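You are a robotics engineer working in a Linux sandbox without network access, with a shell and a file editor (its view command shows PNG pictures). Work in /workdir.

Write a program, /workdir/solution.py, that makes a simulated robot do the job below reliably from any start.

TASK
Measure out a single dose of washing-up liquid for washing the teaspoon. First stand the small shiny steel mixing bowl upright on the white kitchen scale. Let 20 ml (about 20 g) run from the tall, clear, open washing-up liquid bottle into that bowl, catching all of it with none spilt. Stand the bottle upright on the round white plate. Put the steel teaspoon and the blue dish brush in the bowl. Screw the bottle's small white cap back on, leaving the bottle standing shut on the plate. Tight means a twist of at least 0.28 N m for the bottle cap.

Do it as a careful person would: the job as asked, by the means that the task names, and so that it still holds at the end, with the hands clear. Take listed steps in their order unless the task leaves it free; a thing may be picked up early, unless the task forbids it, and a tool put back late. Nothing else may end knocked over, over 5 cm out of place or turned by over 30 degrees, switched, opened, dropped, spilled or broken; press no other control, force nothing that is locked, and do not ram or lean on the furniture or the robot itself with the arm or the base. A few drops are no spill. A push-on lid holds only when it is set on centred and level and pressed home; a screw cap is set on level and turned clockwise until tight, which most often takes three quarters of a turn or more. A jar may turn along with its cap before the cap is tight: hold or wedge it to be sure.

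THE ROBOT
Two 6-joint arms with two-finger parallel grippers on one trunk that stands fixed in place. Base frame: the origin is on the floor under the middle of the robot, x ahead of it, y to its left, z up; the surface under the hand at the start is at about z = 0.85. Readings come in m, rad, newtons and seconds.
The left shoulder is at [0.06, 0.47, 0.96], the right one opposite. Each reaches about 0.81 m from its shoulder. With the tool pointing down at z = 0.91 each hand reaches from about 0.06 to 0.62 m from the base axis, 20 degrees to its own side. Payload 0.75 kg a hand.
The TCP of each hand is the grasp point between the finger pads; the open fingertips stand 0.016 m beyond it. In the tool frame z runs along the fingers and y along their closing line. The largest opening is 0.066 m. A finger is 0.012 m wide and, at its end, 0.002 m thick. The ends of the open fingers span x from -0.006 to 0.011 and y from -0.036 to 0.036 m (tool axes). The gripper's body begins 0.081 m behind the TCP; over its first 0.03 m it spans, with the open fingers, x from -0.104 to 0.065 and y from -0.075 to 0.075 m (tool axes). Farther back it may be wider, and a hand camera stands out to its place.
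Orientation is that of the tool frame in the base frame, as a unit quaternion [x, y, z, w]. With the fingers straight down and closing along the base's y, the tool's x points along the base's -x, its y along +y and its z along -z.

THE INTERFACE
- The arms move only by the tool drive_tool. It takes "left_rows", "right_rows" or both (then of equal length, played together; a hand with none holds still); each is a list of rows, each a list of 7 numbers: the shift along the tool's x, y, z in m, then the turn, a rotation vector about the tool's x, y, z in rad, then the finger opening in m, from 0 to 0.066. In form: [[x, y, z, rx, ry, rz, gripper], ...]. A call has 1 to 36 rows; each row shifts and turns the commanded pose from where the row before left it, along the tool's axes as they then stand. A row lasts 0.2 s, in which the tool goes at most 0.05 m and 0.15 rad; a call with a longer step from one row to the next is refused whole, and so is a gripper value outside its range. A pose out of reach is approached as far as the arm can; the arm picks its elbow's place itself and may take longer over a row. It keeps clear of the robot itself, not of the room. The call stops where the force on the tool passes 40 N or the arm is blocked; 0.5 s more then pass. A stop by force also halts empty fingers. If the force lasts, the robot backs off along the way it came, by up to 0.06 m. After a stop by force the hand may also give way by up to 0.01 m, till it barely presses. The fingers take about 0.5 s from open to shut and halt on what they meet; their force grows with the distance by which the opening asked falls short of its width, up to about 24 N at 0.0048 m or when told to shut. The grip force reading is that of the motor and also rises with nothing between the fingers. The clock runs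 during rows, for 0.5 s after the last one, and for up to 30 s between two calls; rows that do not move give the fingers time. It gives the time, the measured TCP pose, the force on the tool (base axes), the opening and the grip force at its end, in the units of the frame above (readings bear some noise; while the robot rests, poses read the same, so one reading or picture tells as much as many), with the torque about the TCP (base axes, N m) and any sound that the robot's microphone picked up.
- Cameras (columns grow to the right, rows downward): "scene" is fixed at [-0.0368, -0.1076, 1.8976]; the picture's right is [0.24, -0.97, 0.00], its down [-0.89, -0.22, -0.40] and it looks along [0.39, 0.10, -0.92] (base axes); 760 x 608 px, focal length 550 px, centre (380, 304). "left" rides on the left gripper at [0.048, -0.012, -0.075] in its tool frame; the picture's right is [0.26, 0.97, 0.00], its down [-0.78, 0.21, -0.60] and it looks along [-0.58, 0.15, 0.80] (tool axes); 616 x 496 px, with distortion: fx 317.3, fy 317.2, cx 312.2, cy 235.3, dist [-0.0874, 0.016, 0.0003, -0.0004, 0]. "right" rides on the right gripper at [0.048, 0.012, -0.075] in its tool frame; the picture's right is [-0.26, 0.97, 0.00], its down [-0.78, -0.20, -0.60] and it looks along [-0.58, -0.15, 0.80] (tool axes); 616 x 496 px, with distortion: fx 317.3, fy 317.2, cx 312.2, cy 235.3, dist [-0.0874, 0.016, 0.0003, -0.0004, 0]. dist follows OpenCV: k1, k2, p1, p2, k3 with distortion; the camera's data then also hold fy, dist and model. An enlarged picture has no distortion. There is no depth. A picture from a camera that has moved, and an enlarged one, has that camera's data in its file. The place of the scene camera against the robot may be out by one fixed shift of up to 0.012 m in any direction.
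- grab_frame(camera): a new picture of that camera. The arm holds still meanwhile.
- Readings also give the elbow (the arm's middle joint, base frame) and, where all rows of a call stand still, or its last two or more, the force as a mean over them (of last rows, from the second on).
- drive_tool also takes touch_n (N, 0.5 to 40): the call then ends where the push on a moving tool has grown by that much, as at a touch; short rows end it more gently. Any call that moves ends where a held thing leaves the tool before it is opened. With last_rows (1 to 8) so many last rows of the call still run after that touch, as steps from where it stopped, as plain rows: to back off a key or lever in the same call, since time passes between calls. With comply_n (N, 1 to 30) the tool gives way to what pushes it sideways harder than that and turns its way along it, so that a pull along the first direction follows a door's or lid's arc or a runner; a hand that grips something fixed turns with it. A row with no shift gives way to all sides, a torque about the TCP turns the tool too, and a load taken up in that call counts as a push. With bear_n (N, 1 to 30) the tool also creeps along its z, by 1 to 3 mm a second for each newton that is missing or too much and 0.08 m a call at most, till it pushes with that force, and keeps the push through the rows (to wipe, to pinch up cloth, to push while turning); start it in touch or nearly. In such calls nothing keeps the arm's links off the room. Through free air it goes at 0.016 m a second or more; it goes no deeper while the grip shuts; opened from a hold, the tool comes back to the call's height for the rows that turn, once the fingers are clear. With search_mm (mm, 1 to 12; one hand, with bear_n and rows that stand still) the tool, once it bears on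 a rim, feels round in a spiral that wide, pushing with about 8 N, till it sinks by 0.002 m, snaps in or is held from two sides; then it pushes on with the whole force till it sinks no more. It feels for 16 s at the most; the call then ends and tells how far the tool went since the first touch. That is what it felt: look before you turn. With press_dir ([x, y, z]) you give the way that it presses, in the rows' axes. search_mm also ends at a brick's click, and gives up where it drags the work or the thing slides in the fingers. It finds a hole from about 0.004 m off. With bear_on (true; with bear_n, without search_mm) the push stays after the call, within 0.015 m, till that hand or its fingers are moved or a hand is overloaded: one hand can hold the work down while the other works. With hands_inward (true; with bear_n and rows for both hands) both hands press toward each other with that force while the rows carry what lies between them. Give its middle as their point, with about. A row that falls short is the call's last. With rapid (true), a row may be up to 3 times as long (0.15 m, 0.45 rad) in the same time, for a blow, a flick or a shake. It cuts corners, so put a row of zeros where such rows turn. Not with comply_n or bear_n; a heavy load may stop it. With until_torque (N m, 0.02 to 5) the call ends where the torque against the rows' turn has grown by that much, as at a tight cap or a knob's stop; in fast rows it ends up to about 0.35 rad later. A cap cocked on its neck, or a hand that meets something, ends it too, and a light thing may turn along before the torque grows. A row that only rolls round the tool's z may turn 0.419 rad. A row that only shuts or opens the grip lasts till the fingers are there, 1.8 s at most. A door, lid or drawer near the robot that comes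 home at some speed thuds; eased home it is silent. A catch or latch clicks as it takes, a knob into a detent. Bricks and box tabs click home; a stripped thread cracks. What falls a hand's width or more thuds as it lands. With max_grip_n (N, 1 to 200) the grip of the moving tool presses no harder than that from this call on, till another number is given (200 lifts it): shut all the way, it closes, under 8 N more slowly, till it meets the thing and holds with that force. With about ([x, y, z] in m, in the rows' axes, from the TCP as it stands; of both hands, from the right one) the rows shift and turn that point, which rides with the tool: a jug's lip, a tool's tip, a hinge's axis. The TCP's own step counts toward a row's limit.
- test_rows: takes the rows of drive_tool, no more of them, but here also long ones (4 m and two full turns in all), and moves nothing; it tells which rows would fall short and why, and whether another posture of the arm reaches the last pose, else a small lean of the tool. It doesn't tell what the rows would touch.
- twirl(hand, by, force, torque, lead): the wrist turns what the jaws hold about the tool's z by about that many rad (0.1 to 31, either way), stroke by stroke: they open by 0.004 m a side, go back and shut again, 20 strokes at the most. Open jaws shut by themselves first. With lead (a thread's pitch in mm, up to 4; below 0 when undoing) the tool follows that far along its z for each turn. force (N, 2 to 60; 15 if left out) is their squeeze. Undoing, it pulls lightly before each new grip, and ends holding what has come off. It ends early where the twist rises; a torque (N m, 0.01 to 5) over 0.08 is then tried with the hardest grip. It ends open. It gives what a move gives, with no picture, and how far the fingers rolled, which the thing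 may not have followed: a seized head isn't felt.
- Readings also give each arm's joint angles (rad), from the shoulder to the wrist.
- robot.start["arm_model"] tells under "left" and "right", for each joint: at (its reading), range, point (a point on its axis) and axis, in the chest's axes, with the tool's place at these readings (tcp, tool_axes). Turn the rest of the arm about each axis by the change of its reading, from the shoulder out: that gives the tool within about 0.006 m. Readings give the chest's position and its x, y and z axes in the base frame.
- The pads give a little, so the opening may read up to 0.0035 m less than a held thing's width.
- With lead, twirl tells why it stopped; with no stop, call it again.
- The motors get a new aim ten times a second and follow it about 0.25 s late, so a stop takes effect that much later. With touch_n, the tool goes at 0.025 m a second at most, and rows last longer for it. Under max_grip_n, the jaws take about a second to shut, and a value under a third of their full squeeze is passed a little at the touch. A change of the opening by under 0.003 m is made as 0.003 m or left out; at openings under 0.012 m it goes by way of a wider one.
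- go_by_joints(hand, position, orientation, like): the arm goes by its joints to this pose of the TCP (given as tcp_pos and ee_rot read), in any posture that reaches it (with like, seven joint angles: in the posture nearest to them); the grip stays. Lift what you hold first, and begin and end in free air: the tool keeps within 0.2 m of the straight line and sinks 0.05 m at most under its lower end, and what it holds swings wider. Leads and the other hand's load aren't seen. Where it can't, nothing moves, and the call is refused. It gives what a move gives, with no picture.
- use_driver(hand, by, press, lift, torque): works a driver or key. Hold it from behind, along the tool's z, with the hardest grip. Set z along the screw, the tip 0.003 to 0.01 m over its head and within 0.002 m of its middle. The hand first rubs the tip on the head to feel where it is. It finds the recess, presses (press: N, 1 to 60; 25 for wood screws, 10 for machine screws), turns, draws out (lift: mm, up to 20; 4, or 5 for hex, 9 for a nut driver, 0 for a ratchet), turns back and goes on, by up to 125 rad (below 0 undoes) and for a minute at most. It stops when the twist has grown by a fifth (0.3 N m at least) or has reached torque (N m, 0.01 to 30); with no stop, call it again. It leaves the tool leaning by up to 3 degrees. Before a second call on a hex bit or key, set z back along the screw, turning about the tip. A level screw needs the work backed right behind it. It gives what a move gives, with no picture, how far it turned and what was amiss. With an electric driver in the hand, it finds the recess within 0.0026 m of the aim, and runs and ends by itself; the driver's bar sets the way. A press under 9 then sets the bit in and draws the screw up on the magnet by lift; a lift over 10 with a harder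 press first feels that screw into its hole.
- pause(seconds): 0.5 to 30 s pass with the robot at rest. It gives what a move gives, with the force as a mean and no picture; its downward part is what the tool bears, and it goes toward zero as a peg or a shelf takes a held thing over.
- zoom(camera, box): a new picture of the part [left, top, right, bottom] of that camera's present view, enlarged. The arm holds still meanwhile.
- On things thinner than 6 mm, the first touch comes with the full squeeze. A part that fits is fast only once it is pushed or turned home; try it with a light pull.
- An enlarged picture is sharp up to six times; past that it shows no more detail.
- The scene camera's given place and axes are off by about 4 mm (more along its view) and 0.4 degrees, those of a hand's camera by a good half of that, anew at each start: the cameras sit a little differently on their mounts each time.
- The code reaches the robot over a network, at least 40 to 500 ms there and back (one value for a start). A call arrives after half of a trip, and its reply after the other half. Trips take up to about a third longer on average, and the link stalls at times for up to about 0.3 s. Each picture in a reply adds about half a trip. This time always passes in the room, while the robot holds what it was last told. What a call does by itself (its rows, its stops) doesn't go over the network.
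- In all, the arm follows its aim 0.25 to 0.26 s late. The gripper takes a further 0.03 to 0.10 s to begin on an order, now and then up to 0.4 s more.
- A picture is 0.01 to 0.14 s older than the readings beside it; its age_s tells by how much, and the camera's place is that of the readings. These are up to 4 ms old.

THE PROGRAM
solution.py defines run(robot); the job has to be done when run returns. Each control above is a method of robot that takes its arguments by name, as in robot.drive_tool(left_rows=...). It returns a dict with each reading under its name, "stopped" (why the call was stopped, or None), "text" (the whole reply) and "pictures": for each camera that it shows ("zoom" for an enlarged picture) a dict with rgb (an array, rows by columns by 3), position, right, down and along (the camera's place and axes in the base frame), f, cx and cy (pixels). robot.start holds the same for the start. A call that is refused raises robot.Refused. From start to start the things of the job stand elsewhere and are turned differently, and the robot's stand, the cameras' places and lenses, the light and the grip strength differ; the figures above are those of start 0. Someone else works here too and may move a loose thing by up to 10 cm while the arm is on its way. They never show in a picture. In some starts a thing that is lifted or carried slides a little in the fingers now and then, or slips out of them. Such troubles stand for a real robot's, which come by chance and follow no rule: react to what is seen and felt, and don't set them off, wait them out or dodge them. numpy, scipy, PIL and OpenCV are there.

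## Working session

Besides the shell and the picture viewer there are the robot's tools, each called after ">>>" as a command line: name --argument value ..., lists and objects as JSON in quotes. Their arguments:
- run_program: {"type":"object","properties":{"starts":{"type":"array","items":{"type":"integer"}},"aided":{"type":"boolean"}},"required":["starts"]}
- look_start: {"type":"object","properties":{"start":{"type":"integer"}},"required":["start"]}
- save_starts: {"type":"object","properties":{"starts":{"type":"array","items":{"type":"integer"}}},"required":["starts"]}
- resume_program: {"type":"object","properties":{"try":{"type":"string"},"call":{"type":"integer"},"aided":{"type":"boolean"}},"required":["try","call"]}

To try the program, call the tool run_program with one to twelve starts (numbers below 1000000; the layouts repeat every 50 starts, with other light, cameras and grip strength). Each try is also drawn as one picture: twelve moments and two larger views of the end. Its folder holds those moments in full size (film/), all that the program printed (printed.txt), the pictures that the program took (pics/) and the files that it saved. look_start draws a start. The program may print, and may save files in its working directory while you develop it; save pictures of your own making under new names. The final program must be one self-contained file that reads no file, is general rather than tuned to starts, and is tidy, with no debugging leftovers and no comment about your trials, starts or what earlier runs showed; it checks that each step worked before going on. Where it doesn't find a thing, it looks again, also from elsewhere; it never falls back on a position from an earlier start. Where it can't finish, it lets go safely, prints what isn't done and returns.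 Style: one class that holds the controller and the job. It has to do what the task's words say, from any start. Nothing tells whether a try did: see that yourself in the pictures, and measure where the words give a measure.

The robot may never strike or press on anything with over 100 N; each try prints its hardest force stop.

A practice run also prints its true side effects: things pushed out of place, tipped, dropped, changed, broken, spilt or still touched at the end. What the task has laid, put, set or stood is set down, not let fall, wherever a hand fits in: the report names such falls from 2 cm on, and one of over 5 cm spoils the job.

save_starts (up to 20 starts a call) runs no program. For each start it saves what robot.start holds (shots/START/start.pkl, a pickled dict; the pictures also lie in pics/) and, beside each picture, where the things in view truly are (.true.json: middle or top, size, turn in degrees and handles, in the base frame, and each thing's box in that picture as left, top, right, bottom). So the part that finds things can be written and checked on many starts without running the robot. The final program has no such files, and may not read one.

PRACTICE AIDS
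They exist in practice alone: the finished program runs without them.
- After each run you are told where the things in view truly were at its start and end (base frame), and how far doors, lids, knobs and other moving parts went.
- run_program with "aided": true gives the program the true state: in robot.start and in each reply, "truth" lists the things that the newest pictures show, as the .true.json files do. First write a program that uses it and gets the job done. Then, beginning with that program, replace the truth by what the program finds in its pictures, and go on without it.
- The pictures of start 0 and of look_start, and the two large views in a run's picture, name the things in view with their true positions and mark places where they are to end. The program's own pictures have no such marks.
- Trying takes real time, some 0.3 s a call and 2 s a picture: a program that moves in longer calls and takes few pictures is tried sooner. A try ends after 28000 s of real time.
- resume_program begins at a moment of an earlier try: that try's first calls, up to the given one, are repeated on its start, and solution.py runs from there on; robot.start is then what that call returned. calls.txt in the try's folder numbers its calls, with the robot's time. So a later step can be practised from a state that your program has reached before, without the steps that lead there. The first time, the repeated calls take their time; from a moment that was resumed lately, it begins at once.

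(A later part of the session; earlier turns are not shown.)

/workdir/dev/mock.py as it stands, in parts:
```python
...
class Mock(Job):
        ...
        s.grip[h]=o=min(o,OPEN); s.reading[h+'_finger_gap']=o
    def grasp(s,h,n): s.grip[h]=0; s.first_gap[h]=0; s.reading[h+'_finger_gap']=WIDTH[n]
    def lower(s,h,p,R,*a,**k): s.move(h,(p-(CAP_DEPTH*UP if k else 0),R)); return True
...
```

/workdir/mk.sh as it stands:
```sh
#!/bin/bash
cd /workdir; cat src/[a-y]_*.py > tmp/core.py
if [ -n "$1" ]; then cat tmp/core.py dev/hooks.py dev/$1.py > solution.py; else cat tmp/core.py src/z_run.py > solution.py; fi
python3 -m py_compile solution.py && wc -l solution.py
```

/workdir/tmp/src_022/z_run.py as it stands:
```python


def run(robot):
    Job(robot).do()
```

```bash
cd /workdir && sed -i 's/ s.first_gap\[h\]=0;//' dev/mock.py && cat dev/mock.py && for d in runs/02[12]_start*; do echo -n "$d "; awk '/==== STEP dose/{f=1} f&&/fingers 0(\.0)? r/{a=$0; getline b; n=split(a,x," "); m=split(b,y," "); printf "%s %s -> %s %s | ", x[n-1], x[n], y[m-1], y[m]} /==== STEP stand_bottle/{exit}' $d/log.txt; echo; done
```

```text
"""kinematic mock: checks that the planning works on the saved layouts"""
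from dev.off import *
import traceback
NAMES={'scale':'kitchen scale pan','plate':'side plate','bowl':'steel mixing bowl','bottle':'washing-up liquid bottle','cap':'bottle cap','spoon':'teaspoon','brush':'dish brush'}
WIDTH={'bowl':0.0104,'bottle':0.04,'cap':0.032,'spoon':0.005,'brush':0.016,'neck':0.012}
class Mock(Job):
    def __init__(s,i,shake=0):
        super().__init__(NoRobot(load(i))); s.W={}; s.rep=[]; s.nrows=0; s.w=173; s.target=None; s.elbow={}; s.dead=False; s.stepname=''
        T={t['name']:t for t in truth(i)}
        for n,m in NAMES.items():
            if m in T: t=T[m]; s.W[n]=np.r_[(t.get('centre') or t['top'])[:2],COUNTER,0 if n in('scale','plate','bowl','cap') else t['yaw']*DEG]
        s.W['cap']=s.W['scale']+[0,-0.3,0,0]
        if shake:
            g=np.random.default_rng(i+100*shake); n=['bowl','bottle','cap','spoon','brush','plate'][g.integers(6)]
            for _ in range(200):
                p=s.W[n]+np.r_[g.uniform(.04,.1)*s.heading(g.uniform(0,6.3)),0]; b=np.array(BALLS[n]); c=s.spot(p,b[:,:3])
                ok=p[0]>s.W['scale'][0]+FRONT_EDGE+(.05 if n in('bowl','plate') else .02) and (c[:,0]+b[:,3]).max()<s.W['scale'][0]+.09
                for m in s.W:
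                    if m!=n: o=np.array(BALLS[m]); d=s.spot(s.W[m],o[:,:3]); ok&=(np.linalg.norm(c[:,None,:2]-d[:,:2],axis=2)-b[:,3:]-o[:,3]).min()>0.01 and s.apart(p,s.W[m])>.05
                if ok: s.W[n]=p; s.rep.append('moved:'+n); break
    def ask(s,c,**k): return {'stopped':None}
    def fall_in_step(s,h): pass
    def roll(s,h,a,**k): s.drive(h,[s.joints(h)+[0,0,0,0,0,a]])
    def drive(s,h,path,free=True,caution=1,after=None):
        q=path[-1]; s.nrows+=len(path)+4; s.reading[h+'_joint angles']=np.insert(q,2,0); s.reading[h+'_tcp_pos']=s.forward(h,q)[0]
        s.reading['right_ft_torque']=[0,0,0.08+np.clip(s.joints('right')[5]-1.4,0,.37)]
        e=min(p[2] for p in path); k=s.stepname
        s.elbow[k]=min(s.elbow.get(k,9),e)
    def settle(s,*a,**k): pass
    def fingers(s,h,o):
        s.grip[h]=o=min(o,OPEN); s.reading[h+'_finger_gap']=o
    def grasp(s,h,n): s.grip[h]=0; s.reading[h+'_finger_gap']=WIDTH[n]
    def lower(s,h,p,R,*a,**k): s.move(h,(p-(CAP_DEPTH*UP if k else 0),R)); return True
    def approach(s,h,n,*a,**k): s.target=n; return super().approach(h,n,*a,**k)
    def grab(s,c): return None
    def enlarge(s,*a): return None
    def draw_map(s): pass
    def calibrate(s,h): pass
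    def note(s,n,p): s.W[n]=p; return super().note(n,p)
    def search(s,n,v): return 1,s.W[n]
    def locate(s,n,v,near): return 1,s.W[n]
    def weigh(s,v,last=None): s.w+=5; return s.w
    def find_mouth(s,m,axes): return m
    def find_held_cap(s): return s.held['right'][1]
    def turn_bottle(s,y): s.rep.append('TURN'); super().turn_bottle(y)
    def slide_plate(s,t): s.rep.append('SLIDE%.0f'%(100*s.apart(t,s.found['plate']))); super().slide_plate(t)
    def drag_plate(s,t): s.rep.append('DRAG%.0f'%(100*s.apart(t,s.found['plate']))); super().drag_plate(t)
    def travel(s,h,g,*a):
        t=time.time(); n=s.nrows; super().travel(h,g,*a)
        if time.time()-t>1.5 or s.nrows-n>90: s.rep.append('(route %s %.0fs %d rows)'%(traceback.extract_stack()[-2].name,time.time()-t,s.nrows-n))
    def choose(s,h,options,touch=(),*a,**k):
        options=list(options); t=time.time(); q,poses=super().choose(h,options,touch,*a,**k); path=s.trace(h,poses,q); room=s.clearance(h,path,touch)
        c=next(c for c,p in options if p is poses)-min(c for c,p in options); who=traceback.extract_stack()[-2].name; who=s.target if who=='approach' else who
        if who=='bowl' and 'left' in s.held:
            z=s.body(h,path[-1])[:len(s.load[h]),2]-.868; s.rep.append('%s+%.0fmm z%.0f r%.0f'%(s.held[h][0],c/60*1e3,1e3*z.mean(),room*1e3))
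        elif room<0.0055 or c>0.9 or time.time()-t>4: s.rep.append('%s(c%.1f r%.0f %.0fs)'%(who,c,room*1e3,time.time()-t))
        return q,poses
    def attempt(s,step):
        s.stepname=step.__name__
        if s.dead or (ONLY and s.stepname not in ONLY+['survey']):
            s.weight=200; return
        try: step()
        except Exception as e:
            s.dead=True; s.rep.append('FAIL in %s: %r @%s'%(step.__name__,e,'>'.join(f.name for f in traceback.extract_tb(e.__traceback__)[1:] if f.name not in('choose','<lambda>'))))
ONLY=os.environ.get('ONLY','').split()
def one(a):
    i,shake=a; s=Mock(i,shake); t=time.time(); s.do()
    return '%2d %3.0fs rows %4d '%(i,time.time()-t,s.nrows)+' '.join(s.rep)+' | '+' '.join('%s %.2f'%(k[:9],e) for k,e in s.elbow.items() if e<0.75)
if __name__=='__main__':
    from multiprocessing import Pool
    shake=int(os.environ.get('SHAKE',0)); L=list(map(int,sys.argv[1:])) or range(40)
    with Pool(2) as p:
        for r in p.imap(one,[(i,shake) for i in L]): print(r,flush=True)
runs/021_start0 0.0106 24 -> 0.0106 24 | 0.0380 24 -> 0.0380 24 | 
runs/021_start1 0.0405 33 -> 0.0405 33 | 
runs/021_start13 0.0406 26 -> 0.0406 26 | 
runs/021_start18 0.0407 23 -> 0.0407 23 | 
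runs/021_start19 0.0132 33 -> 0.0132 33 | 0.0403 33 -> 0.0403 33 | 
runs/021_start25 0.0405 23 -> 0.0405 23 | 
runs/021_start28 0.0119 29 -> 0.0099 29 | 0.0396 29 -> 0.0396 29 | 
runs/021_start32 0.0153 33 -> 0.0148 34 | 0.0404 33 -> 0.0404 33 | 
runs/021_start67 0.0393 33 -> 0.0393 33 | 
runs/021_start8 0.0402 32 -> 0.0402 32 | 
runs/022_start10 0.0405 34 -> 0.0405 33 | 
runs/022_start11 0.0403 33 -> 0.0395 33 | 
runs/022_start16 0.0406 24 -> 0.0406 24 | 
runs/022_start24 0.0120 32 -> 0.0120 32 | 0.0405 32 -> 0.0382 32 | 
runs/022_start25 0.0405 23 -> 0.0405 23 | 
runs/022_start3 0.0389 28 -> 0.0389 29 | 
runs/022_start34 0.0407 23 -> 0.0407 23 | 
runs/022_start36 
runs/022_start68 0.0406 21 -> 0.0406 21 | 
runs/022_start7 0.0403 32 -> 0.0403 32 | 
runs/022_start78 0.0204 33 -> 0.0200 33 | 0.0212 33 -> 0.0204 33 | 0.0178 32 -> 0.0102 33 | 0.0404 33 -> 0.0404 33 | 
runs/022_start8 0.0405 32 -> 0.0405 32 | 
```

```bash
cd /workdir && ./mk.sh x8 && ./py dev/mock.py 2>&1 | cut -c1-200
```

```text
1717 solution.py
 0   2s rows 1372 TURN spoon+3mm z42 r18 brush+1mm z82 r19 | 
 1   4s rows 1489 DRAG19 spoon(c1.7 r19 0s) spoon+13mm z56 r11 brush+6mm z86 r13 SLIDE19 | shut_bott 0.64
 2   2s rows 1497 DRAG4 spoon+3mm z42 r20 brush+0mm z80 r22 SLIDE4 | shut_bott 0.70
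 3   4s rows 1525 DRAG10 spoon(c1.0 r19 0s) spoon+3mm z38 r11 brush+0mm z81 r24 SLIDE10 | put_spoon 0.65
 4   4s rows 1547 DRAG10 spoon+1mm z35 r17 brush+0mm z80 r22 SLIDE10 | shut_bott 0.71
 5   7s rows 1478 DRAG3 spoon+7mm z44 r19 brush+0mm z81 r22 SLIDE3 (route approach 3s 44 rows) | 
 6   3s rows 1474 DRAG2 TURN spoon+3mm z38 r21 brush+1mm z82 r22 | shut_bott 0.70
 7   4s rows 1535 DRAG10 spoon+7mm z45 r11 brush+0mm z81 r21 SLIDE10 | shut_bott 0.66
 8   3s rows 1307 spoon+1mm z35 r17 brush+0mm z80 r22 | 
 9   3s rows 1281 spoon+5mm z42 r27 brush+1mm z82 r19 | 
10   7s rows 1598 DRAG9 spoon+15mm z57 r16 brush+4mm z84 r12 SLIDE3 SLIDE10 (route approach 3s 44 rows) | 
11   3s rows 1466 DRAG9 spoon(c1.9 r18 0s) spoon+6mm z44 r9 brush+2mm z82 r21 SLIDE9 | put_spoon 0.74 shut_bott 0.65
12   3s rows 1385 DRAG2 spoon+3mm z42 r19 brush+2mm z82 r20 | 
13   4s rows 1529 DRAG19 spoon(c0.9 r14 0s) spoon+2mm z57 r8 brush+0mm z81 r18 SLIDE19 | put_spoon 0.62 put_brush 0.63 shut_bott 0.65
14   4s rows 1577 DRAG8 TURN spoon+5mm z42 r27 brush+0mm z81 r18 SLIDE8 | 
15   4s rows 1528 DRAG7 spoon+0mm z40 r14 brush+0mm z81 r19 SLIDE7 | put_spoon 0.75
16   5s rows 1570 DRAG7 spoon+8mm z59 r13 brush+5mm z86 r10 SLIDE8 SLIDE13 | shut_bott 0.62
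17   6s rows 1515 DRAG6 spoon+11mm z55 r20 brush+3mm z84 r17 SLIDE6 (route approach 3s 40 rows) | 
18   5s rows 1561 DRAG21 cap(c1.0 r18 0s) spoon(c2.7 r3 0s) spoon+12mm z74 r14 brush+4mm z84 r12 SLIDE21 | put_spoon 0.69
19   5s rows 1635 DRAG8 TURN spoon+0mm z40 r14 brush+0mm z81 r19 SLIDE8 | put_spoon 0.75
20   3s rows 1406 TURN spoon+4mm z42 r20 brush+0mm z80 r22 | 
21   4s rows 1580 DRAG3 TURN spoon+5mm z42 r15 brush+0mm z81 r24 SLIDE3 | 
22   5s rows 1497 DRAG5 spoon+7mm z52 r17 brush+1mm z82 r17 SLIDE5 | shut_bott 0.67
23   3s rows 1386 DRAG2 spoon+3mm z42 r20 brush+0mm z80 r22 | shut_bott 0.71
24   5s rows 1588 DRAG4 TURN spoon+5mm z46 r17 brush+1mm z82 r17 SLIDE4 | put_spoon 0.63
25   5s rows 1604 DRAG18 spoon+20mm z62 r18 brush+7mm z88 r13 SLIDE2 SLIDE19 | 
26   4s rows 1591 DRAG9 TURN spoon+7mm z52 r17 brush+1mm z82 r17 SLIDE9 | put_spoon 0.73 shut_bott 0.64
27   4s rows 1556 DRAG15 spoon+3mm z43 r9 brush+0mm z81 r22 SLIDE15 | shut_bott 0.68
28   3s rows 1353 TURN bottle(c1.1 r12 0s) spoon+1mm z40 r17 brush+1mm z82 r18 | shut_bott 0.71
29   7s rows 1497 DRAG4 spoon(c1.0 r24 0s) spoon+4mm z39 r11 brush+0mm z81 r22 SLIDE4 (route approach 3s 44 rows) | put_spoon 0.73
30   3s rows 1457 DRAG4 spoon(c1.0 r20 0s) spoon+1mm z36 r16 brush+0mm z81 r22 SLIDE4 | put_spoon 0.75 shut_bott 0.69
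31   3s rows 1455 DRAG5 spoon+5mm z42 r20 brush+2mm z82 r20 SLIDE5 | shut_bott 0.71
32   3s rows 1322 spoon+2mm z40 r17 brush+0mm z80 r22 | dose 0.44
33   3s rows 1310 spoon+3mm z38 r27 brush+0mm z80 r22 | 
34   5s rows 1503 DRAG8 spoon+13mm z59 r13 brush+5mm z86 r10 SLIDE8 | shut_bott 0.62
35   5s rows 1495 DRAG3 spoon(c1.0 r24 0s) spoon+1mm z36 r16 brush+0mm z81 r22 SLIDE3 | 
36   6s rows 1500 DRAG7 spoon(c1.9 r18 0s) spoon+2mm z38 r13 brush+0mm z81 r24 SLIDE7 (route approach 3s 44 rows) | 
37   5s rows 1553 DRAG11 spoon+11mm z46 r18 brush+2mm z82 r20 SLIDE11 | 
38   5s rows 1490 DRAG7 spoon+8mm z48 r13 brush+0mm z81 r20 SLIDE7 | 
39   5s rows 1499 DRAG7 spoon+7mm z52 r17 brush+1mm z82 r17 SLIDE7 | shut_bott 0.63
```

>>> run_program --starts '[24,36,2,4,5,6,9,12,14,15,20,21]' --aided true

```text
start 24: the program ran to its end; ended at 981 s after 632 calls; force stops 1, the hardest at 40 N; side effects: wire brush tipped; picture: runs/023_start24/film.png
truly, at the start (base frame, m): steel mixing bowl middle [0.51, 0.28, 0.9], turned -90.0 degrees; kitchen scale pan top [0.568, 0.07, 0.868], turned -90.0 degrees; washing-up liquid bottle middle [0.593, -0.101, 0.997], turned 143.0 degrees; side plate middle [0.394, -0.283, 0.86], turned -18.0 degrees; teaspoon middle [0.341, -0.024, 0.857], turned -154.0 degrees; dish brush middle [0.331, 0.161, 0.87], turned -94.0 degrees; wire brush middle [0.595, 0.419, 0.87], turned -86.0 degrees; faceted glass middle [0.62, -0.61, 0.895], turned -90.0 degrees
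truly, at the end (base frame, m): steel mixing bowl middle [0.555, 0.063, 0.918], turned -98.0 degrees; kitchen scale pan top [0.568, 0.07, 0.868], turned -90.0 degrees; washing-up liquid bottle middle [0.386, -0.283, 1.003], turned -66.0 degrees; side plate middle [0.39, -0.283, 0.86], turned -24.0 degrees; teaspoon middle [0.341, -0.024, 0.857], turned -154.0 degrees; dish brush middle [0.608, 0.045, 0.953], turned 176.0 degrees; bottle cap middle [0.385, -0.283, 1.152], turned 164.0 degrees
truly, parts that move: kitchen scale tare button slides from 0 (shut) to 2 (open) mm: -0 at the start, -0 to -0 on the way, -0 at the end; right hot plate heat dial turns from 210 (shut) to 0 (open) degrees: 210 at the start, 210 to 210 on the way, 210 at the end; left hot plate heat dial turns from 210 (shut) to 0 (open) degrees: 210 at the start, 210 to 210 on the way, 210 at the end; timer dial turns from 0 (shut) to 355 (open) degrees: 0 at the start, 0 to 0 on the way, 0 at the end; spray bottle trigger turns from 0 (shut) to 20 (open) degrees: -0 at the start, -0 to -0 on the way, -0 at the end
Not done: put the spoon in the bowl, as the spoon isn't held.
g 263 173 search:spoon/scene search:spoon/scene search:spoon/right search:spoon/right search:spoon/right search:spoon/right put_spoon_in@341:the left arm has no way to do it search:spoon/scene search:spoon/scene search:spoon/right search:spoon/right search:spoon/left search:spoon/right search:spoon/left put_spoon_in@399:the spoon isn't to be seen search:spoon/scene search:spoon/scene search:spoon/right sear

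start 36: the program ran to its end; ended at 603 s after 413 calls; force stops 0; side effects: none; picture: runs/023_start36/film.png
truly, at the start (base frame, m): steel mixing bowl middle [0.51, 0.28, 0.9], turned -90.0 degrees; kitchen scale pan top [0.568, 0.07, 0.868], turned -90.0 degrees; washing-up liquid bottle middle [0.515, -0.15, 0.997], turned 175.0 degrees; side plate middle [0.39, -0.322, 0.86], turned -2.0 degrees; teaspoon middle [0.338, -0.074, 0.857], turned 36.0 degrees; dish brush middle [0.35, 0.23, 0.87], turned -90.0 degrees; wire brush middle [0.595, 0.419, 0.87], turned -86.0 degrees; faceted glass middle [0.62, -0.61, 0.895], turned -90.0 degrees
truly, at the end (base frame, m): steel mixing bowl middle [0.568, 0.063, 0.918], turned -93.0 degrees; washing-up liquid bottle middle [0.388, -0.326, 1.003], turned -78.0 degrees; side plate middle [0.389, -0.321, 0.86], turned -13.0 degrees; teaspoon middle [0.584, 0.054, 0.898], turned 146.0 degrees; dish brush middle [0.617, 0.046, 0.954], turned 171.0 degrees; bottle cap middle [0.388, -0.326, 1.152], turned -174.0 degrees
truly, parts that move: kitchen scale tare button slides from 0 (shut) to 2 (open) mm: -0 at the start, -0 to -0 on the way, -0 at the end; right hot plate heat dial turns from 210 (shut) to 0 (open) degrees: 210 at the start, 210 to 210 on the way, 210 at the end; left hot plate heat dial turns from 210 (shut) to 0 (open) degrees: 210 at the start, 210 to 210 on the way, 210 at the end; kettle lid turns from 0 (shut) to 82 (open) degrees: -0 at the start, -0 to -0 on the way, -0 at the end; timer dial turns from 0 (shut) to 355 (open) degrees: 0 at the start, 0 to 0 on the way, 0 at the end
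g 288 173 stop@237 put_spoon_in@237:the left arm was stopped in row 6 (left hand): the

start 2: the program ran to its end; ended at 707 s after 449 calls; force stops 0; side effects: none; picture: runs/023_start2/film.png
truly, at the start (base frame, m): steel mixing bowl middle [0.51, 0.38, 0.9], turned -90.0 degrees; kitchen scale pan top [0.568, 0.17, 0.868], turned -90.0 degrees; washing-up liquid bottle middle [0.524, 0.007, 0.997], turned -135.0 degrees; side plate middle [0.403, -0.196, 0.86], turned 19.0 degrees; teaspoon middle [0.337, 0.093, 0.857], turned -48.0 degrees; dish brush middle [0.35, 0.33, 0.87], turned -90.0 degrees; wire brush middle [0.595, 0.519, 0.87], turned -86.0 degrees; faceted glass middle [0.62, -0.51, 0.895], turned -90.0 degrees
truly, at the end (base frame, m): steel mixing bowl middle [0.569, 0.179, 0.918], turned -83.0 degrees; kitchen scale pan top [0.568, 0.17, 0.868], turned -90.0 degrees; washing-up liquid bottle middle [0.399, -0.202, 1.003], turned -76.0 degrees; side plate middle [0.401, -0.2, 0.86], turned 15.0 degrees; teaspoon middle [0.551, 0.187, 0.899], turned -10.0 degrees; dish brush middle [0.607, 0.213, 0.952], turned -141.0 degrees
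truly, parts that move: kitchen scale tare button slides from 0 (shut) to 2 (open) mm: -0 at the start, -0 to -0 on the way, -0 at the end; left hot plate heat dial turns from 210 (shut) to 0 (open) degrees: 210 at the start, 210 to 210 on the way, 210 at the end; right hot plate heat dial turns from 210 (shut) to 0 (open) degrees: 210 at the start, 210 to 210 on the way, 210 at the end; kettle switch turns from 0 (shut) to 14 (open) degrees: 0 at the start, 0 to 0 on the way, 0 at the end; kettle lid turns from 0 (shut) to 82 (open) degrees: -0 at the start, -0 to -0 on the way, -0 at the end; timer dial turns from 0 (shut) to 355 (open) degrees: 0 at the start, 0 to 0 on the way, 0 at the end
g 287 173 stop@292 put_brush_in@292:the left arm was stopped in row 5 (left hand): the

start 4: the program ran to its end; ended at 621 s after 384 calls; force stops 0; side effects: none; picture: runs/023_start4/film.png
truly, at the start (base frame, m): steel mixing bowl middle [0.46, 0.33, 0.9], turned -90.0 degrees; kitchen scale pan top [0.518, 0.12, 0.868], turned -90.0 degrees; washing-up liquid bottle middle [0.324, -0.068, 0.997], turned 67.0 degrees; side plate middle [0.418, -0.343, 0.86], turned 3.0 degrees; teaspoon middle [0.307, 0.059, 0.857], turned -160.0 degrees; dish brush middle [0.284, 0.28, 0.87], turned -105.0 degrees; wire brush middle [0.545, 0.469, 0.87], turned -86.0 degrees; faceted glass middle [0.57, -0.56, 0.895], turned -90.0 degrees; faceted glass middle [0.58, -0.68, 0.895], turned -90.0 degrees
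truly, at the end (base frame, m): steel mixing bowl middle [0.519, 0.119, 0.918], turned -90.0 degrees; washing-up liquid bottle middle [0.417, -0.34, 1.003], turned 112.0 degrees; side plate middle [0.418, -0.34, 0.86], turned -3.0 degrees; teaspoon middle [0.535, 0.116, 0.899], turned -176.0 degrees; dish brush middle [0.555, 0.152, 0.955], turned -140.0 degrees; bottle cap middle [0.417, -0.34, 1.152], turned 167.0 degrees
truly, parts that move: kitchen scale tare button slides from 0 (shut) to 2 (open) mm: -0 at the start, -0 to -0 on the way, -0 at the end; spray bottle trigger turns from 0 (shut) to 20 (open) degrees: -0 at the start, -0 to -0 on the way, -0 at the end; right hot plate heat dial turns from 210 (shut) to 0 (open) degrees: 210 at the start, 210 to 210 on the way, 210 at the end; left hot plate heat dial turns from 210 (shut) to 0 (open) degrees: 210 at the start, 210 to 210 on the way, 210 at the end; kettle lid turns from 0 (shut) to 82 (open) degrees: -0 at the start, -0 to -0 on the way, -0 at the end; kettle switch turns from 0 (shut) to 14 (open) degrees: 0 at the start, 0 to 0 on the way, 0 at the end; timer dial turns from 0 (shut) to 355 (open) degrees: 0 at the start, 0 to 0 on the way, 0 at the end
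g 287 173

start 5: the program ran to its end; ended at 582 s after 398 calls; force stops 0; side effects: none; picture: runs/023_start5/film.png
truly, at the start (base frame, m): steel mixing bowl middle [0.51, 0.33, 0.9], turned -90.0 degrees; kitchen scale pan top [0.568, 0.12, 0.868], turned -90.0 degrees; washing-up liquid bottle middle [0.475, -0.071, 0.997], turned 12.0 degrees; side plate middle [0.377, -0.279, 0.86], turned 95.0 degrees; teaspoon middle [0.365, -0.012, 0.857], turned -109.0 degrees; dish brush middle [0.324, 0.368, 0.87], turned 80.0 degrees; wire brush middle [0.595, 0.469, 0.87], turned -86.0 degrees; faceted glass middle [0.62, -0.56, 0.895], turned -90.0 degrees
truly, at the end (base frame, m): steel mixing bowl middle [0.569, 0.124, 0.918], turned -86.0 degrees; kitchen scale pan top [0.568, 0.12, 0.868], turned -90.0 degrees; washing-up liquid bottle middle [0.374, -0.273, 1.003], turned 115.0 degrees; side plate middle [0.377, -0.276, 0.86], turned 95.0 degrees; teaspoon middle [0.573, 0.136, 0.899], turned -73.0 degrees; dish brush middle [0.59, 0.074, 0.948], turned 129.0 degrees; bottle cap middle [0.374, -0.273, 1.152], turned 179.0 degrees
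truly, parts that move: kitchen scale tare button slides from 0 (shut) to 2 (open) mm: -0 at the start, -0 to -0 on the way, -0 at the end; right hot plate heat dial turns from 210 (shut) to 0 (open) degrees: 210 at the start, 210 to 210 on the way, 210 at the end; left hot plate heat dial turns from 210 (shut) to 0 (open) degrees: 210 at the start, 210 to 210 on the way, 210 at the end; kettle lid turns from 0 (shut) to 82 (open) degrees: -0 at the start, -0 to -0 on the way, -0 at the end; kettle switch turns from 0 (shut) to 14 (open) degrees: 0 at the start, 0 to 0 on the way, 0 at the end; timer dial turns from 0 (shut) to 355 (open) degrees: 0 at the start, 0 to 0 on the way, 0 at the end
g 288 173 stop@340 spiral

start 6: the program ran to its end; ended at 42 s after 50 calls; force stops 0; side effects: none; picture: runs/023_start6/film.png
truly, at the start (base frame, m): steel mixing bowl middle [0.51, 0.33, 0.9], turned -90.0 degrees; kitchen scale pan top [0.568, 0.12, 0.868], turned -90.0 degrees; washing-up liquid bottle middle [0.43, -0.027, 0.997], turned -25.0 degrees; side plate middle [0.382, -0.205, 0.86], turned 164.0 degrees; teaspoon middle [0.347, 0.07, 0.857], turned -164.0 degrees; dish brush middle [0.359, 0.415, 0.87], turned -93.0 degrees; wire brush middle [0.595, 0.469, 0.87], turned -86.0 degrees; faceted glass middle [0.62, -0.56, 0.895], turned -90.0 degrees
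truly, at the end (base frame, m): steel mixing bowl middle [0.51, 0.33, 0.9], turned -90.0 degrees; kitchen scale pan top [0.568, 0.12, 0.868], turned -90.0 degrees; washing-up liquid bottle middle [0.43, -0.027, 0.997], turned -25.0 degrees; side plate middle [0.382, -0.205, 0.86], turned 164.0 degrees; teaspoon middle [0.347, 0.07, 0.857], turned -164.0 degrees; dish brush middle [0.359, 0.415, 0.87], turned -93.0 degrees
Nothing is done: the scale isn't to be seen.
g None None survey@14:the scale isn't to be seen survey@26:the scale isn't to be seen survey@38:the scale isn't to be seen survey@50:the scale isn't to be seen

start 9: the program ran to its end; ended at 751 s after 414 calls; force stops 1, the hardest at 40 N; side effects: none; picture: runs/023_start9/film.png
truly, at the start (base frame, m): steel mixing bowl middle [0.51, 0.38, 0.9], turned -90.0 degrees; kitchen scale pan top [0.568, 0.17, 0.868], turned -90.0 degrees; washing-up liquid bottle middle [0.448, -0.045, 0.997], turned 119.0 degrees; side plate middle [0.383, -0.247, 0.86], turned -99.0 degrees; teaspoon middle [0.314, 0.069, 0.857], turned -95.0 degrees; dish brush middle [0.336, 0.294, 0.87], turned 74.0 degrees; wire brush middle [0.595, 0.519, 0.87], turned -86.0 degrees; faceted glass middle [0.62, -0.51, 0.895], turned -90.0 degrees
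truly, at the end (base frame, m): steel mixing bowl middle [0.567, 0.169, 0.918], turned -95.0 degrees; washing-up liquid bottle middle [0.382, -0.249, 1.003], turned -62.0 degrees; side plate middle [0.383, -0.247, 0.86], turned -99.0 degrees; teaspoon middle [0.568, 0.189, 0.899], turned -70.0 degrees; dish brush middle [0.6, 0.125, 0.953], turned 136.0 degrees; bottle cap middle [0.382, -0.249, 1.152], turned 163.0 degrees
truly, parts that move: kitchen scale tare button slides from 0 (shut) to 2 (open) mm: -0 at the start, -0 to -0 on the way, -0 at the end; left hot plate heat dial turns from 210 (shut) to 0 (open) degrees: 210 at the start, 210 to 210 on the way, 210 at the end; spray bottle trigger turns from 0 (shut) to 20 (open) degrees: -0 at the start, -0 to -0 on the way, -0 at the end; right hot plate heat dial turns from 210 (shut) to 0 (open) degrees: 210 at the start, 210 to 210 on the way, 210 at the end; kettle lid turns from 0 (shut) to 82 (open) degrees: -0 at the start, -0 to -0 on the way, -0 at the end; kettle switch turns from 0 (shut) to 14 (open) degrees: 0 at the start, 0 to 0 on the way, 0 at the end; timer dial turns from 0 (shut) to 355 (open) degrees: 0 at the start, 0 to 0 on the way, 0 at the end
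g 288 173 search:bowl/scene stop@344 spiral

start 12: the program ran to its end; ended at 552 s after 389 calls; force stops 0; side effects: none; picture: runs/023_start12/film.png
truly, at the start (base frame, m): steel mixing bowl middle [0.51, 0.33, 0.9], turned -90.0 degrees; kitchen scale pan top [0.568, 0.12, 0.868], turned -90.0 degrees; washing-up liquid bottle middle [0.441, -0.039, 0.997], turned 106.0 degrees; side plate middle [0.384, -0.267, 0.86], turned 5.0 degrees; teaspoon middle [0.33, 0.012, 0.857], turned -61.0 degrees; dish brush middle [0.35, 0.28, 0.87], turned -90.0 degrees; wire brush middle [0.595, 0.469, 0.87], turned -86.0 degrees; faceted glass middle [0.62, -0.56, 0.895], turned -90.0 degrees
truly, at the end (base frame, m): steel mixing bowl middle [0.572, 0.122, 0.918], turned -87.0 degrees; kitchen scale pan top [0.568, 0.12, 0.868], turned -90.0 degrees; washing-up liquid bottle middle [0.373, -0.252, 1.003], turned -64.0 degrees; side plate middle [0.371, -0.245, 0.86], turned 2.0 degrees; teaspoon middle [0.571, 0.136, 0.9], turned -57.0 degrees; dish brush middle [0.625, 0.131, 0.952], turned -176.0 degrees; bottle cap middle [0.373, -0.252, 1.152], turned 167.0 degrees
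truly, parts that move: kitchen scale tare button slides from 0 (shut) to 2 (open) mm: -0 at the start, -0 to -0 on the way, -0 at the end; right hot plate heat dial turns from 210 (shut) to 0 (open) degrees: 210 at the start, 210 to 210 on the way, 210 at the end; left hot plate heat dial turns from 210 (shut) to 0 (open) degrees: 210 at the start, 210 to 210 on the way, 210 at the end; kettle switch turns from 0 (shut) to 14 (open) degrees: 0 at the start, 0 to 0 on the way, 0 at the end; timer dial turns from 0 (shut) to 355 (open) degrees: 0 at the start, 0 to 0 on the way, 0 at the end; spray bottle trigger turns from 0 (shut) to 20 (open) degrees: -0 at the start, -0 to -0 on the way, -0 at the end
g 286 173

start 14: the program ran to its end; ended at 321 s after 193 calls; force stops 0; side effects: none; picture: runs/023_start14/film.png
truly, at the start (base frame, m): steel mixing bowl middle [0.51, 0.33, 0.9], turned -90.0 degrees; kitchen scale pan top [0.568, 0.12, 0.868], turned -90.0 degrees; washing-up liquid bottle middle [0.567, -0.056, 0.997], turned -42.0 degrees; side plate middle [0.421, -0.311, 0.86], turned 1.0 degrees; teaspoon middle [0.363, 0.017, 0.857], turned 74.0 degrees; dish brush middle [0.349, 0.399, 0.87], turned 99.0 degrees; wire brush middle [0.595, 0.469, 0.87], turned -86.0 degrees; faceted glass middle [0.62, -0.56, 0.895], turned -90.0 degrees
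truly, at the end (base frame, m): steel mixing bowl middle [0.51, 0.33, 0.9], turned -90.0 degrees; kitchen scale pan top [0.568, 0.12, 0.868], turned -90.0 degrees; washing-up liquid bottle middle [0.567, -0.056, 0.997], turned -42.0 degrees; side plate middle [0.421, -0.311, 0.86], turned 1.0 degrees; teaspoon middle [0.363, 0.017, 0.857], turned 74.0 degrees; dish brush middle [0.349, 0.399, 0.87], turned 99.0 degrees
truly, parts that move: kitchen scale tare button slides from 0 (shut) to 2 (open) mm: -0 at the start, -0 to -0 on the way, -0 at the end; left hot plate heat dial turns from 210 (shut) to 0 (open) degrees: 210 at the start, 210 to 210 on the way, 210 at the end; right hot plate heat dial turns from 210 (shut) to 0 (open) degrees: 210 at the start, 210 to 210 on the way, 210 at the end
Nothing is done: the left camera's place can't be found.
g None None survey@63:the right camera's place can't be found survey@106:the left camera's place can't be found survey@149:the left camera's place can't be found survey@192:the left camera's place can't be found

start 15: the program ran to its end; ended at 839 s after 454 calls; force stops 0; side effects: none; picture: runs/023_start15/film.png
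truly, at the start (base frame, m): steel mixing bowl middle [0.51, 0.28, 0.9], turned -90.0 degrees; kitchen scale pan top [0.568, 0.07, 0.868], turned -90.0 degrees; washing-up liquid bottle middle [0.609, -0.098, 0.997], turned -106.0 degrees; side plate middle [0.388, -0.315, 0.86], turned 14.0 degrees; teaspoon middle [0.394, -0.086, 0.857], turned -26.0 degrees; dish brush middle [0.359, 0.349, 0.87], turned 87.0 degrees; wire brush middle [0.595, 0.419, 0.87], turned -86.0 degrees; faceted glass middle [0.62, -0.61, 0.895], turned -90.0 degrees
truly, at the end (base frame, m): steel mixing bowl middle [0.563, 0.067, 0.918], turned -99.0 degrees; kitchen scale pan top [0.568, 0.07, 0.868], turned -90.0 degrees; washing-up liquid bottle middle [0.385, -0.309, 1.003], turned 117.0 degrees; side plate middle [0.387, -0.31, 0.86], turned 14.0 degrees; teaspoon middle [0.547, 0.07, 0.9], turned -26.0 degrees; dish brush middle [0.59, 0.022, 0.952], turned 116.0 degrees; bottle cap middle [0.385, -0.309, 1.152], turned -177.0 degrees
truly, parts that move: kitchen scale tare button slides from 0 (shut) to 2 (open) mm: -0 at the start, -0 to -0 on the way, -0 at the end; right hot plate heat dial turns from 210 (shut) to 0 (open) degrees: 210 at the start, 210 to 210 on the way, 210 at the end; left hot plate heat dial turns from 210 (shut) to 0 (open) degrees: 210 at the start, 210 to 210 on the way, 210 at the end; timer dial turns from 0 (shut) to 355 (open) degrees: 0 at the start, 0 to 0 on the way, 0 at the end; kettle lid turns from 0 (shut) to 82 (open) degrees: -0 at the start, -0 to -0 on the way, -0 at the end; kettle switch turns from 0 (shut) to 14 (open) degrees: 0 at the start, 0 to 0 on the way, 0 at the end
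g 288 173 dose@121:the bottle has slid in the fingers stop@302 put_brush_in@302:the left arm was stopped in row 6 (left hand): the

start 20: the program ran to its end; ended at 600 s after 387 calls; force stops 0; side effects: none; picture: runs/023_start20/film.png
truly, at the start (base frame, m): steel mixing bowl middle [0.46, 0.33, 0.9], turned -90.0 degrees; kitchen scale pan top [0.518, 0.12, 0.868], turned -90.0 degrees; washing-up liquid bottle middle [0.425, -0.069, 0.997], turned 136.0 degrees; side plate middle [0.338, -0.247, 0.86], turned 1.0 degrees; teaspoon middle [0.291, 0.045, 0.857], turned -57.0 degrees; dish brush middle [0.288, 0.28, 0.87], turned -79.0 degrees; wire brush middle [0.545, 0.469, 0.87], turned -86.0 degrees; faceted glass middle [0.57, -0.56, 0.895], turned -90.0 degrees; faceted glass middle [0.58, -0.68, 0.895], turned -90.0 degrees
truly, at the end (base frame, m): steel mixing bowl middle [0.519, 0.121, 0.918], turned -89.0 degrees; washing-up liquid bottle middle [0.337, -0.251, 1.003], turned 103.0 degrees; side plate middle [0.338, -0.247, 0.86], turned 0.0 degrees; teaspoon middle [0.502, 0.135, 0.9], turned -10.0 degrees; dish brush middle [0.558, 0.154, 0.952], turned -141.0 degrees; bottle cap middle [0.337, -0.251, 1.152], turned 166.0 degrees
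truly, parts that move: kitchen scale tare button slides from 0 (shut) to 2 (open) mm: -0 at the start, -0 to -0 on the way, -0 at the end; spray bottle trigger turns from 0 (shut) to 20 (open) degrees: -0 at the start, -0 to -0 on the way, -0 at the end; right hot plate heat dial turns from 210 (shut) to 0 (open) degrees: 210 at the start, 210 to 210 on the way, 210 at the end; left hot plate heat dial turns from 210 (shut) to 0 (open) degrees: 210 at the start, 210 to 210 on the way, 210 at the end; timer dial turns from 0 (shut) to 355 (open) degrees: 0 at the start, 0 to 0 on the way, 0 at the end
g 287 173

start 21: the program ran to its end; ended at 775 s after 517 calls; force stops 0; side effects: teaspoon was dropped, not set down; teaspoon was let fall 5 cm into its place; picture: runs/023_start21/film.png
truly, at the start (base frame, m): steel mixing bowl middle [0.51, 0.28, 0.9], turned -90.0 degrees; kitchen scale pan top [0.568, 0.07, 0.868], turned -90.0 degrees; washing-up liquid bottle middle [0.457, -0.086, 0.997], turned 128.0 degrees; side plate middle [0.372, -0.278, 0.86], turned -99.0 degrees; teaspoon middle [0.35, -0.014, 0.857], turned 59.0 degrees; dish brush middle [0.331, 0.202, 0.87], turned -94.0 degrees; wire brush middle [0.595, 0.419, 0.87], turned -86.0 degrees; faceted glass middle [0.62, -0.61, 0.895], turned -90.0 degrees
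truly, at the end (base frame, m): steel mixing bowl middle [0.563, 0.064, 0.918], turned -92.0 degrees; washing-up liquid bottle middle [0.37, -0.282, 1.003], turned 113.0 degrees; side plate middle [0.372, -0.277, 0.86], turned -101.0 degrees; teaspoon middle [0.442, -0.14, 0.858], turned -74.0 degrees; dish brush middle [0.614, 0.046, 0.953], turned 170.0 degrees; bottle cap middle [0.37, -0.282, 1.152], turned 172.0 degrees
truly, parts that move: kitchen scale tare button slides from 0 (shut) to 2 (open) mm: -0 at the start, -0 to -0 on the way, -0 at the end; left hot plate heat dial turns from 210 (shut) to 0 (open) degrees: 210 at the start, 210 to 210 on the way, 210 at the end; right hot plate heat dial turns from 210 (shut) to 0 (open) degrees: 210 at the start, 210 to 210 on the way, 210 at the end; timer dial turns from 0 (shut) to 355 (open) degrees: 0 at the start, 0 to 0 on the way, 0 at the end
Not done: put the spoon in the bowl, as the left arm has no way to do it.
g 265 173 put_spoon_in@258:the spoon isn't held search:spoon/scene stop@291 put_spoon_in@291:the left arm was stopped in row 6 (left hand): the search:spoon/scene search:spoon/scene search:spoon/right put_spoon_in@326:the left arm has no way to do it search:spoon/scene search:spoon/scene search:spoon/right search:spoon/right search:spoon/right search:spoon/right put_spoon_in@383:the left arm has no way to d
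```

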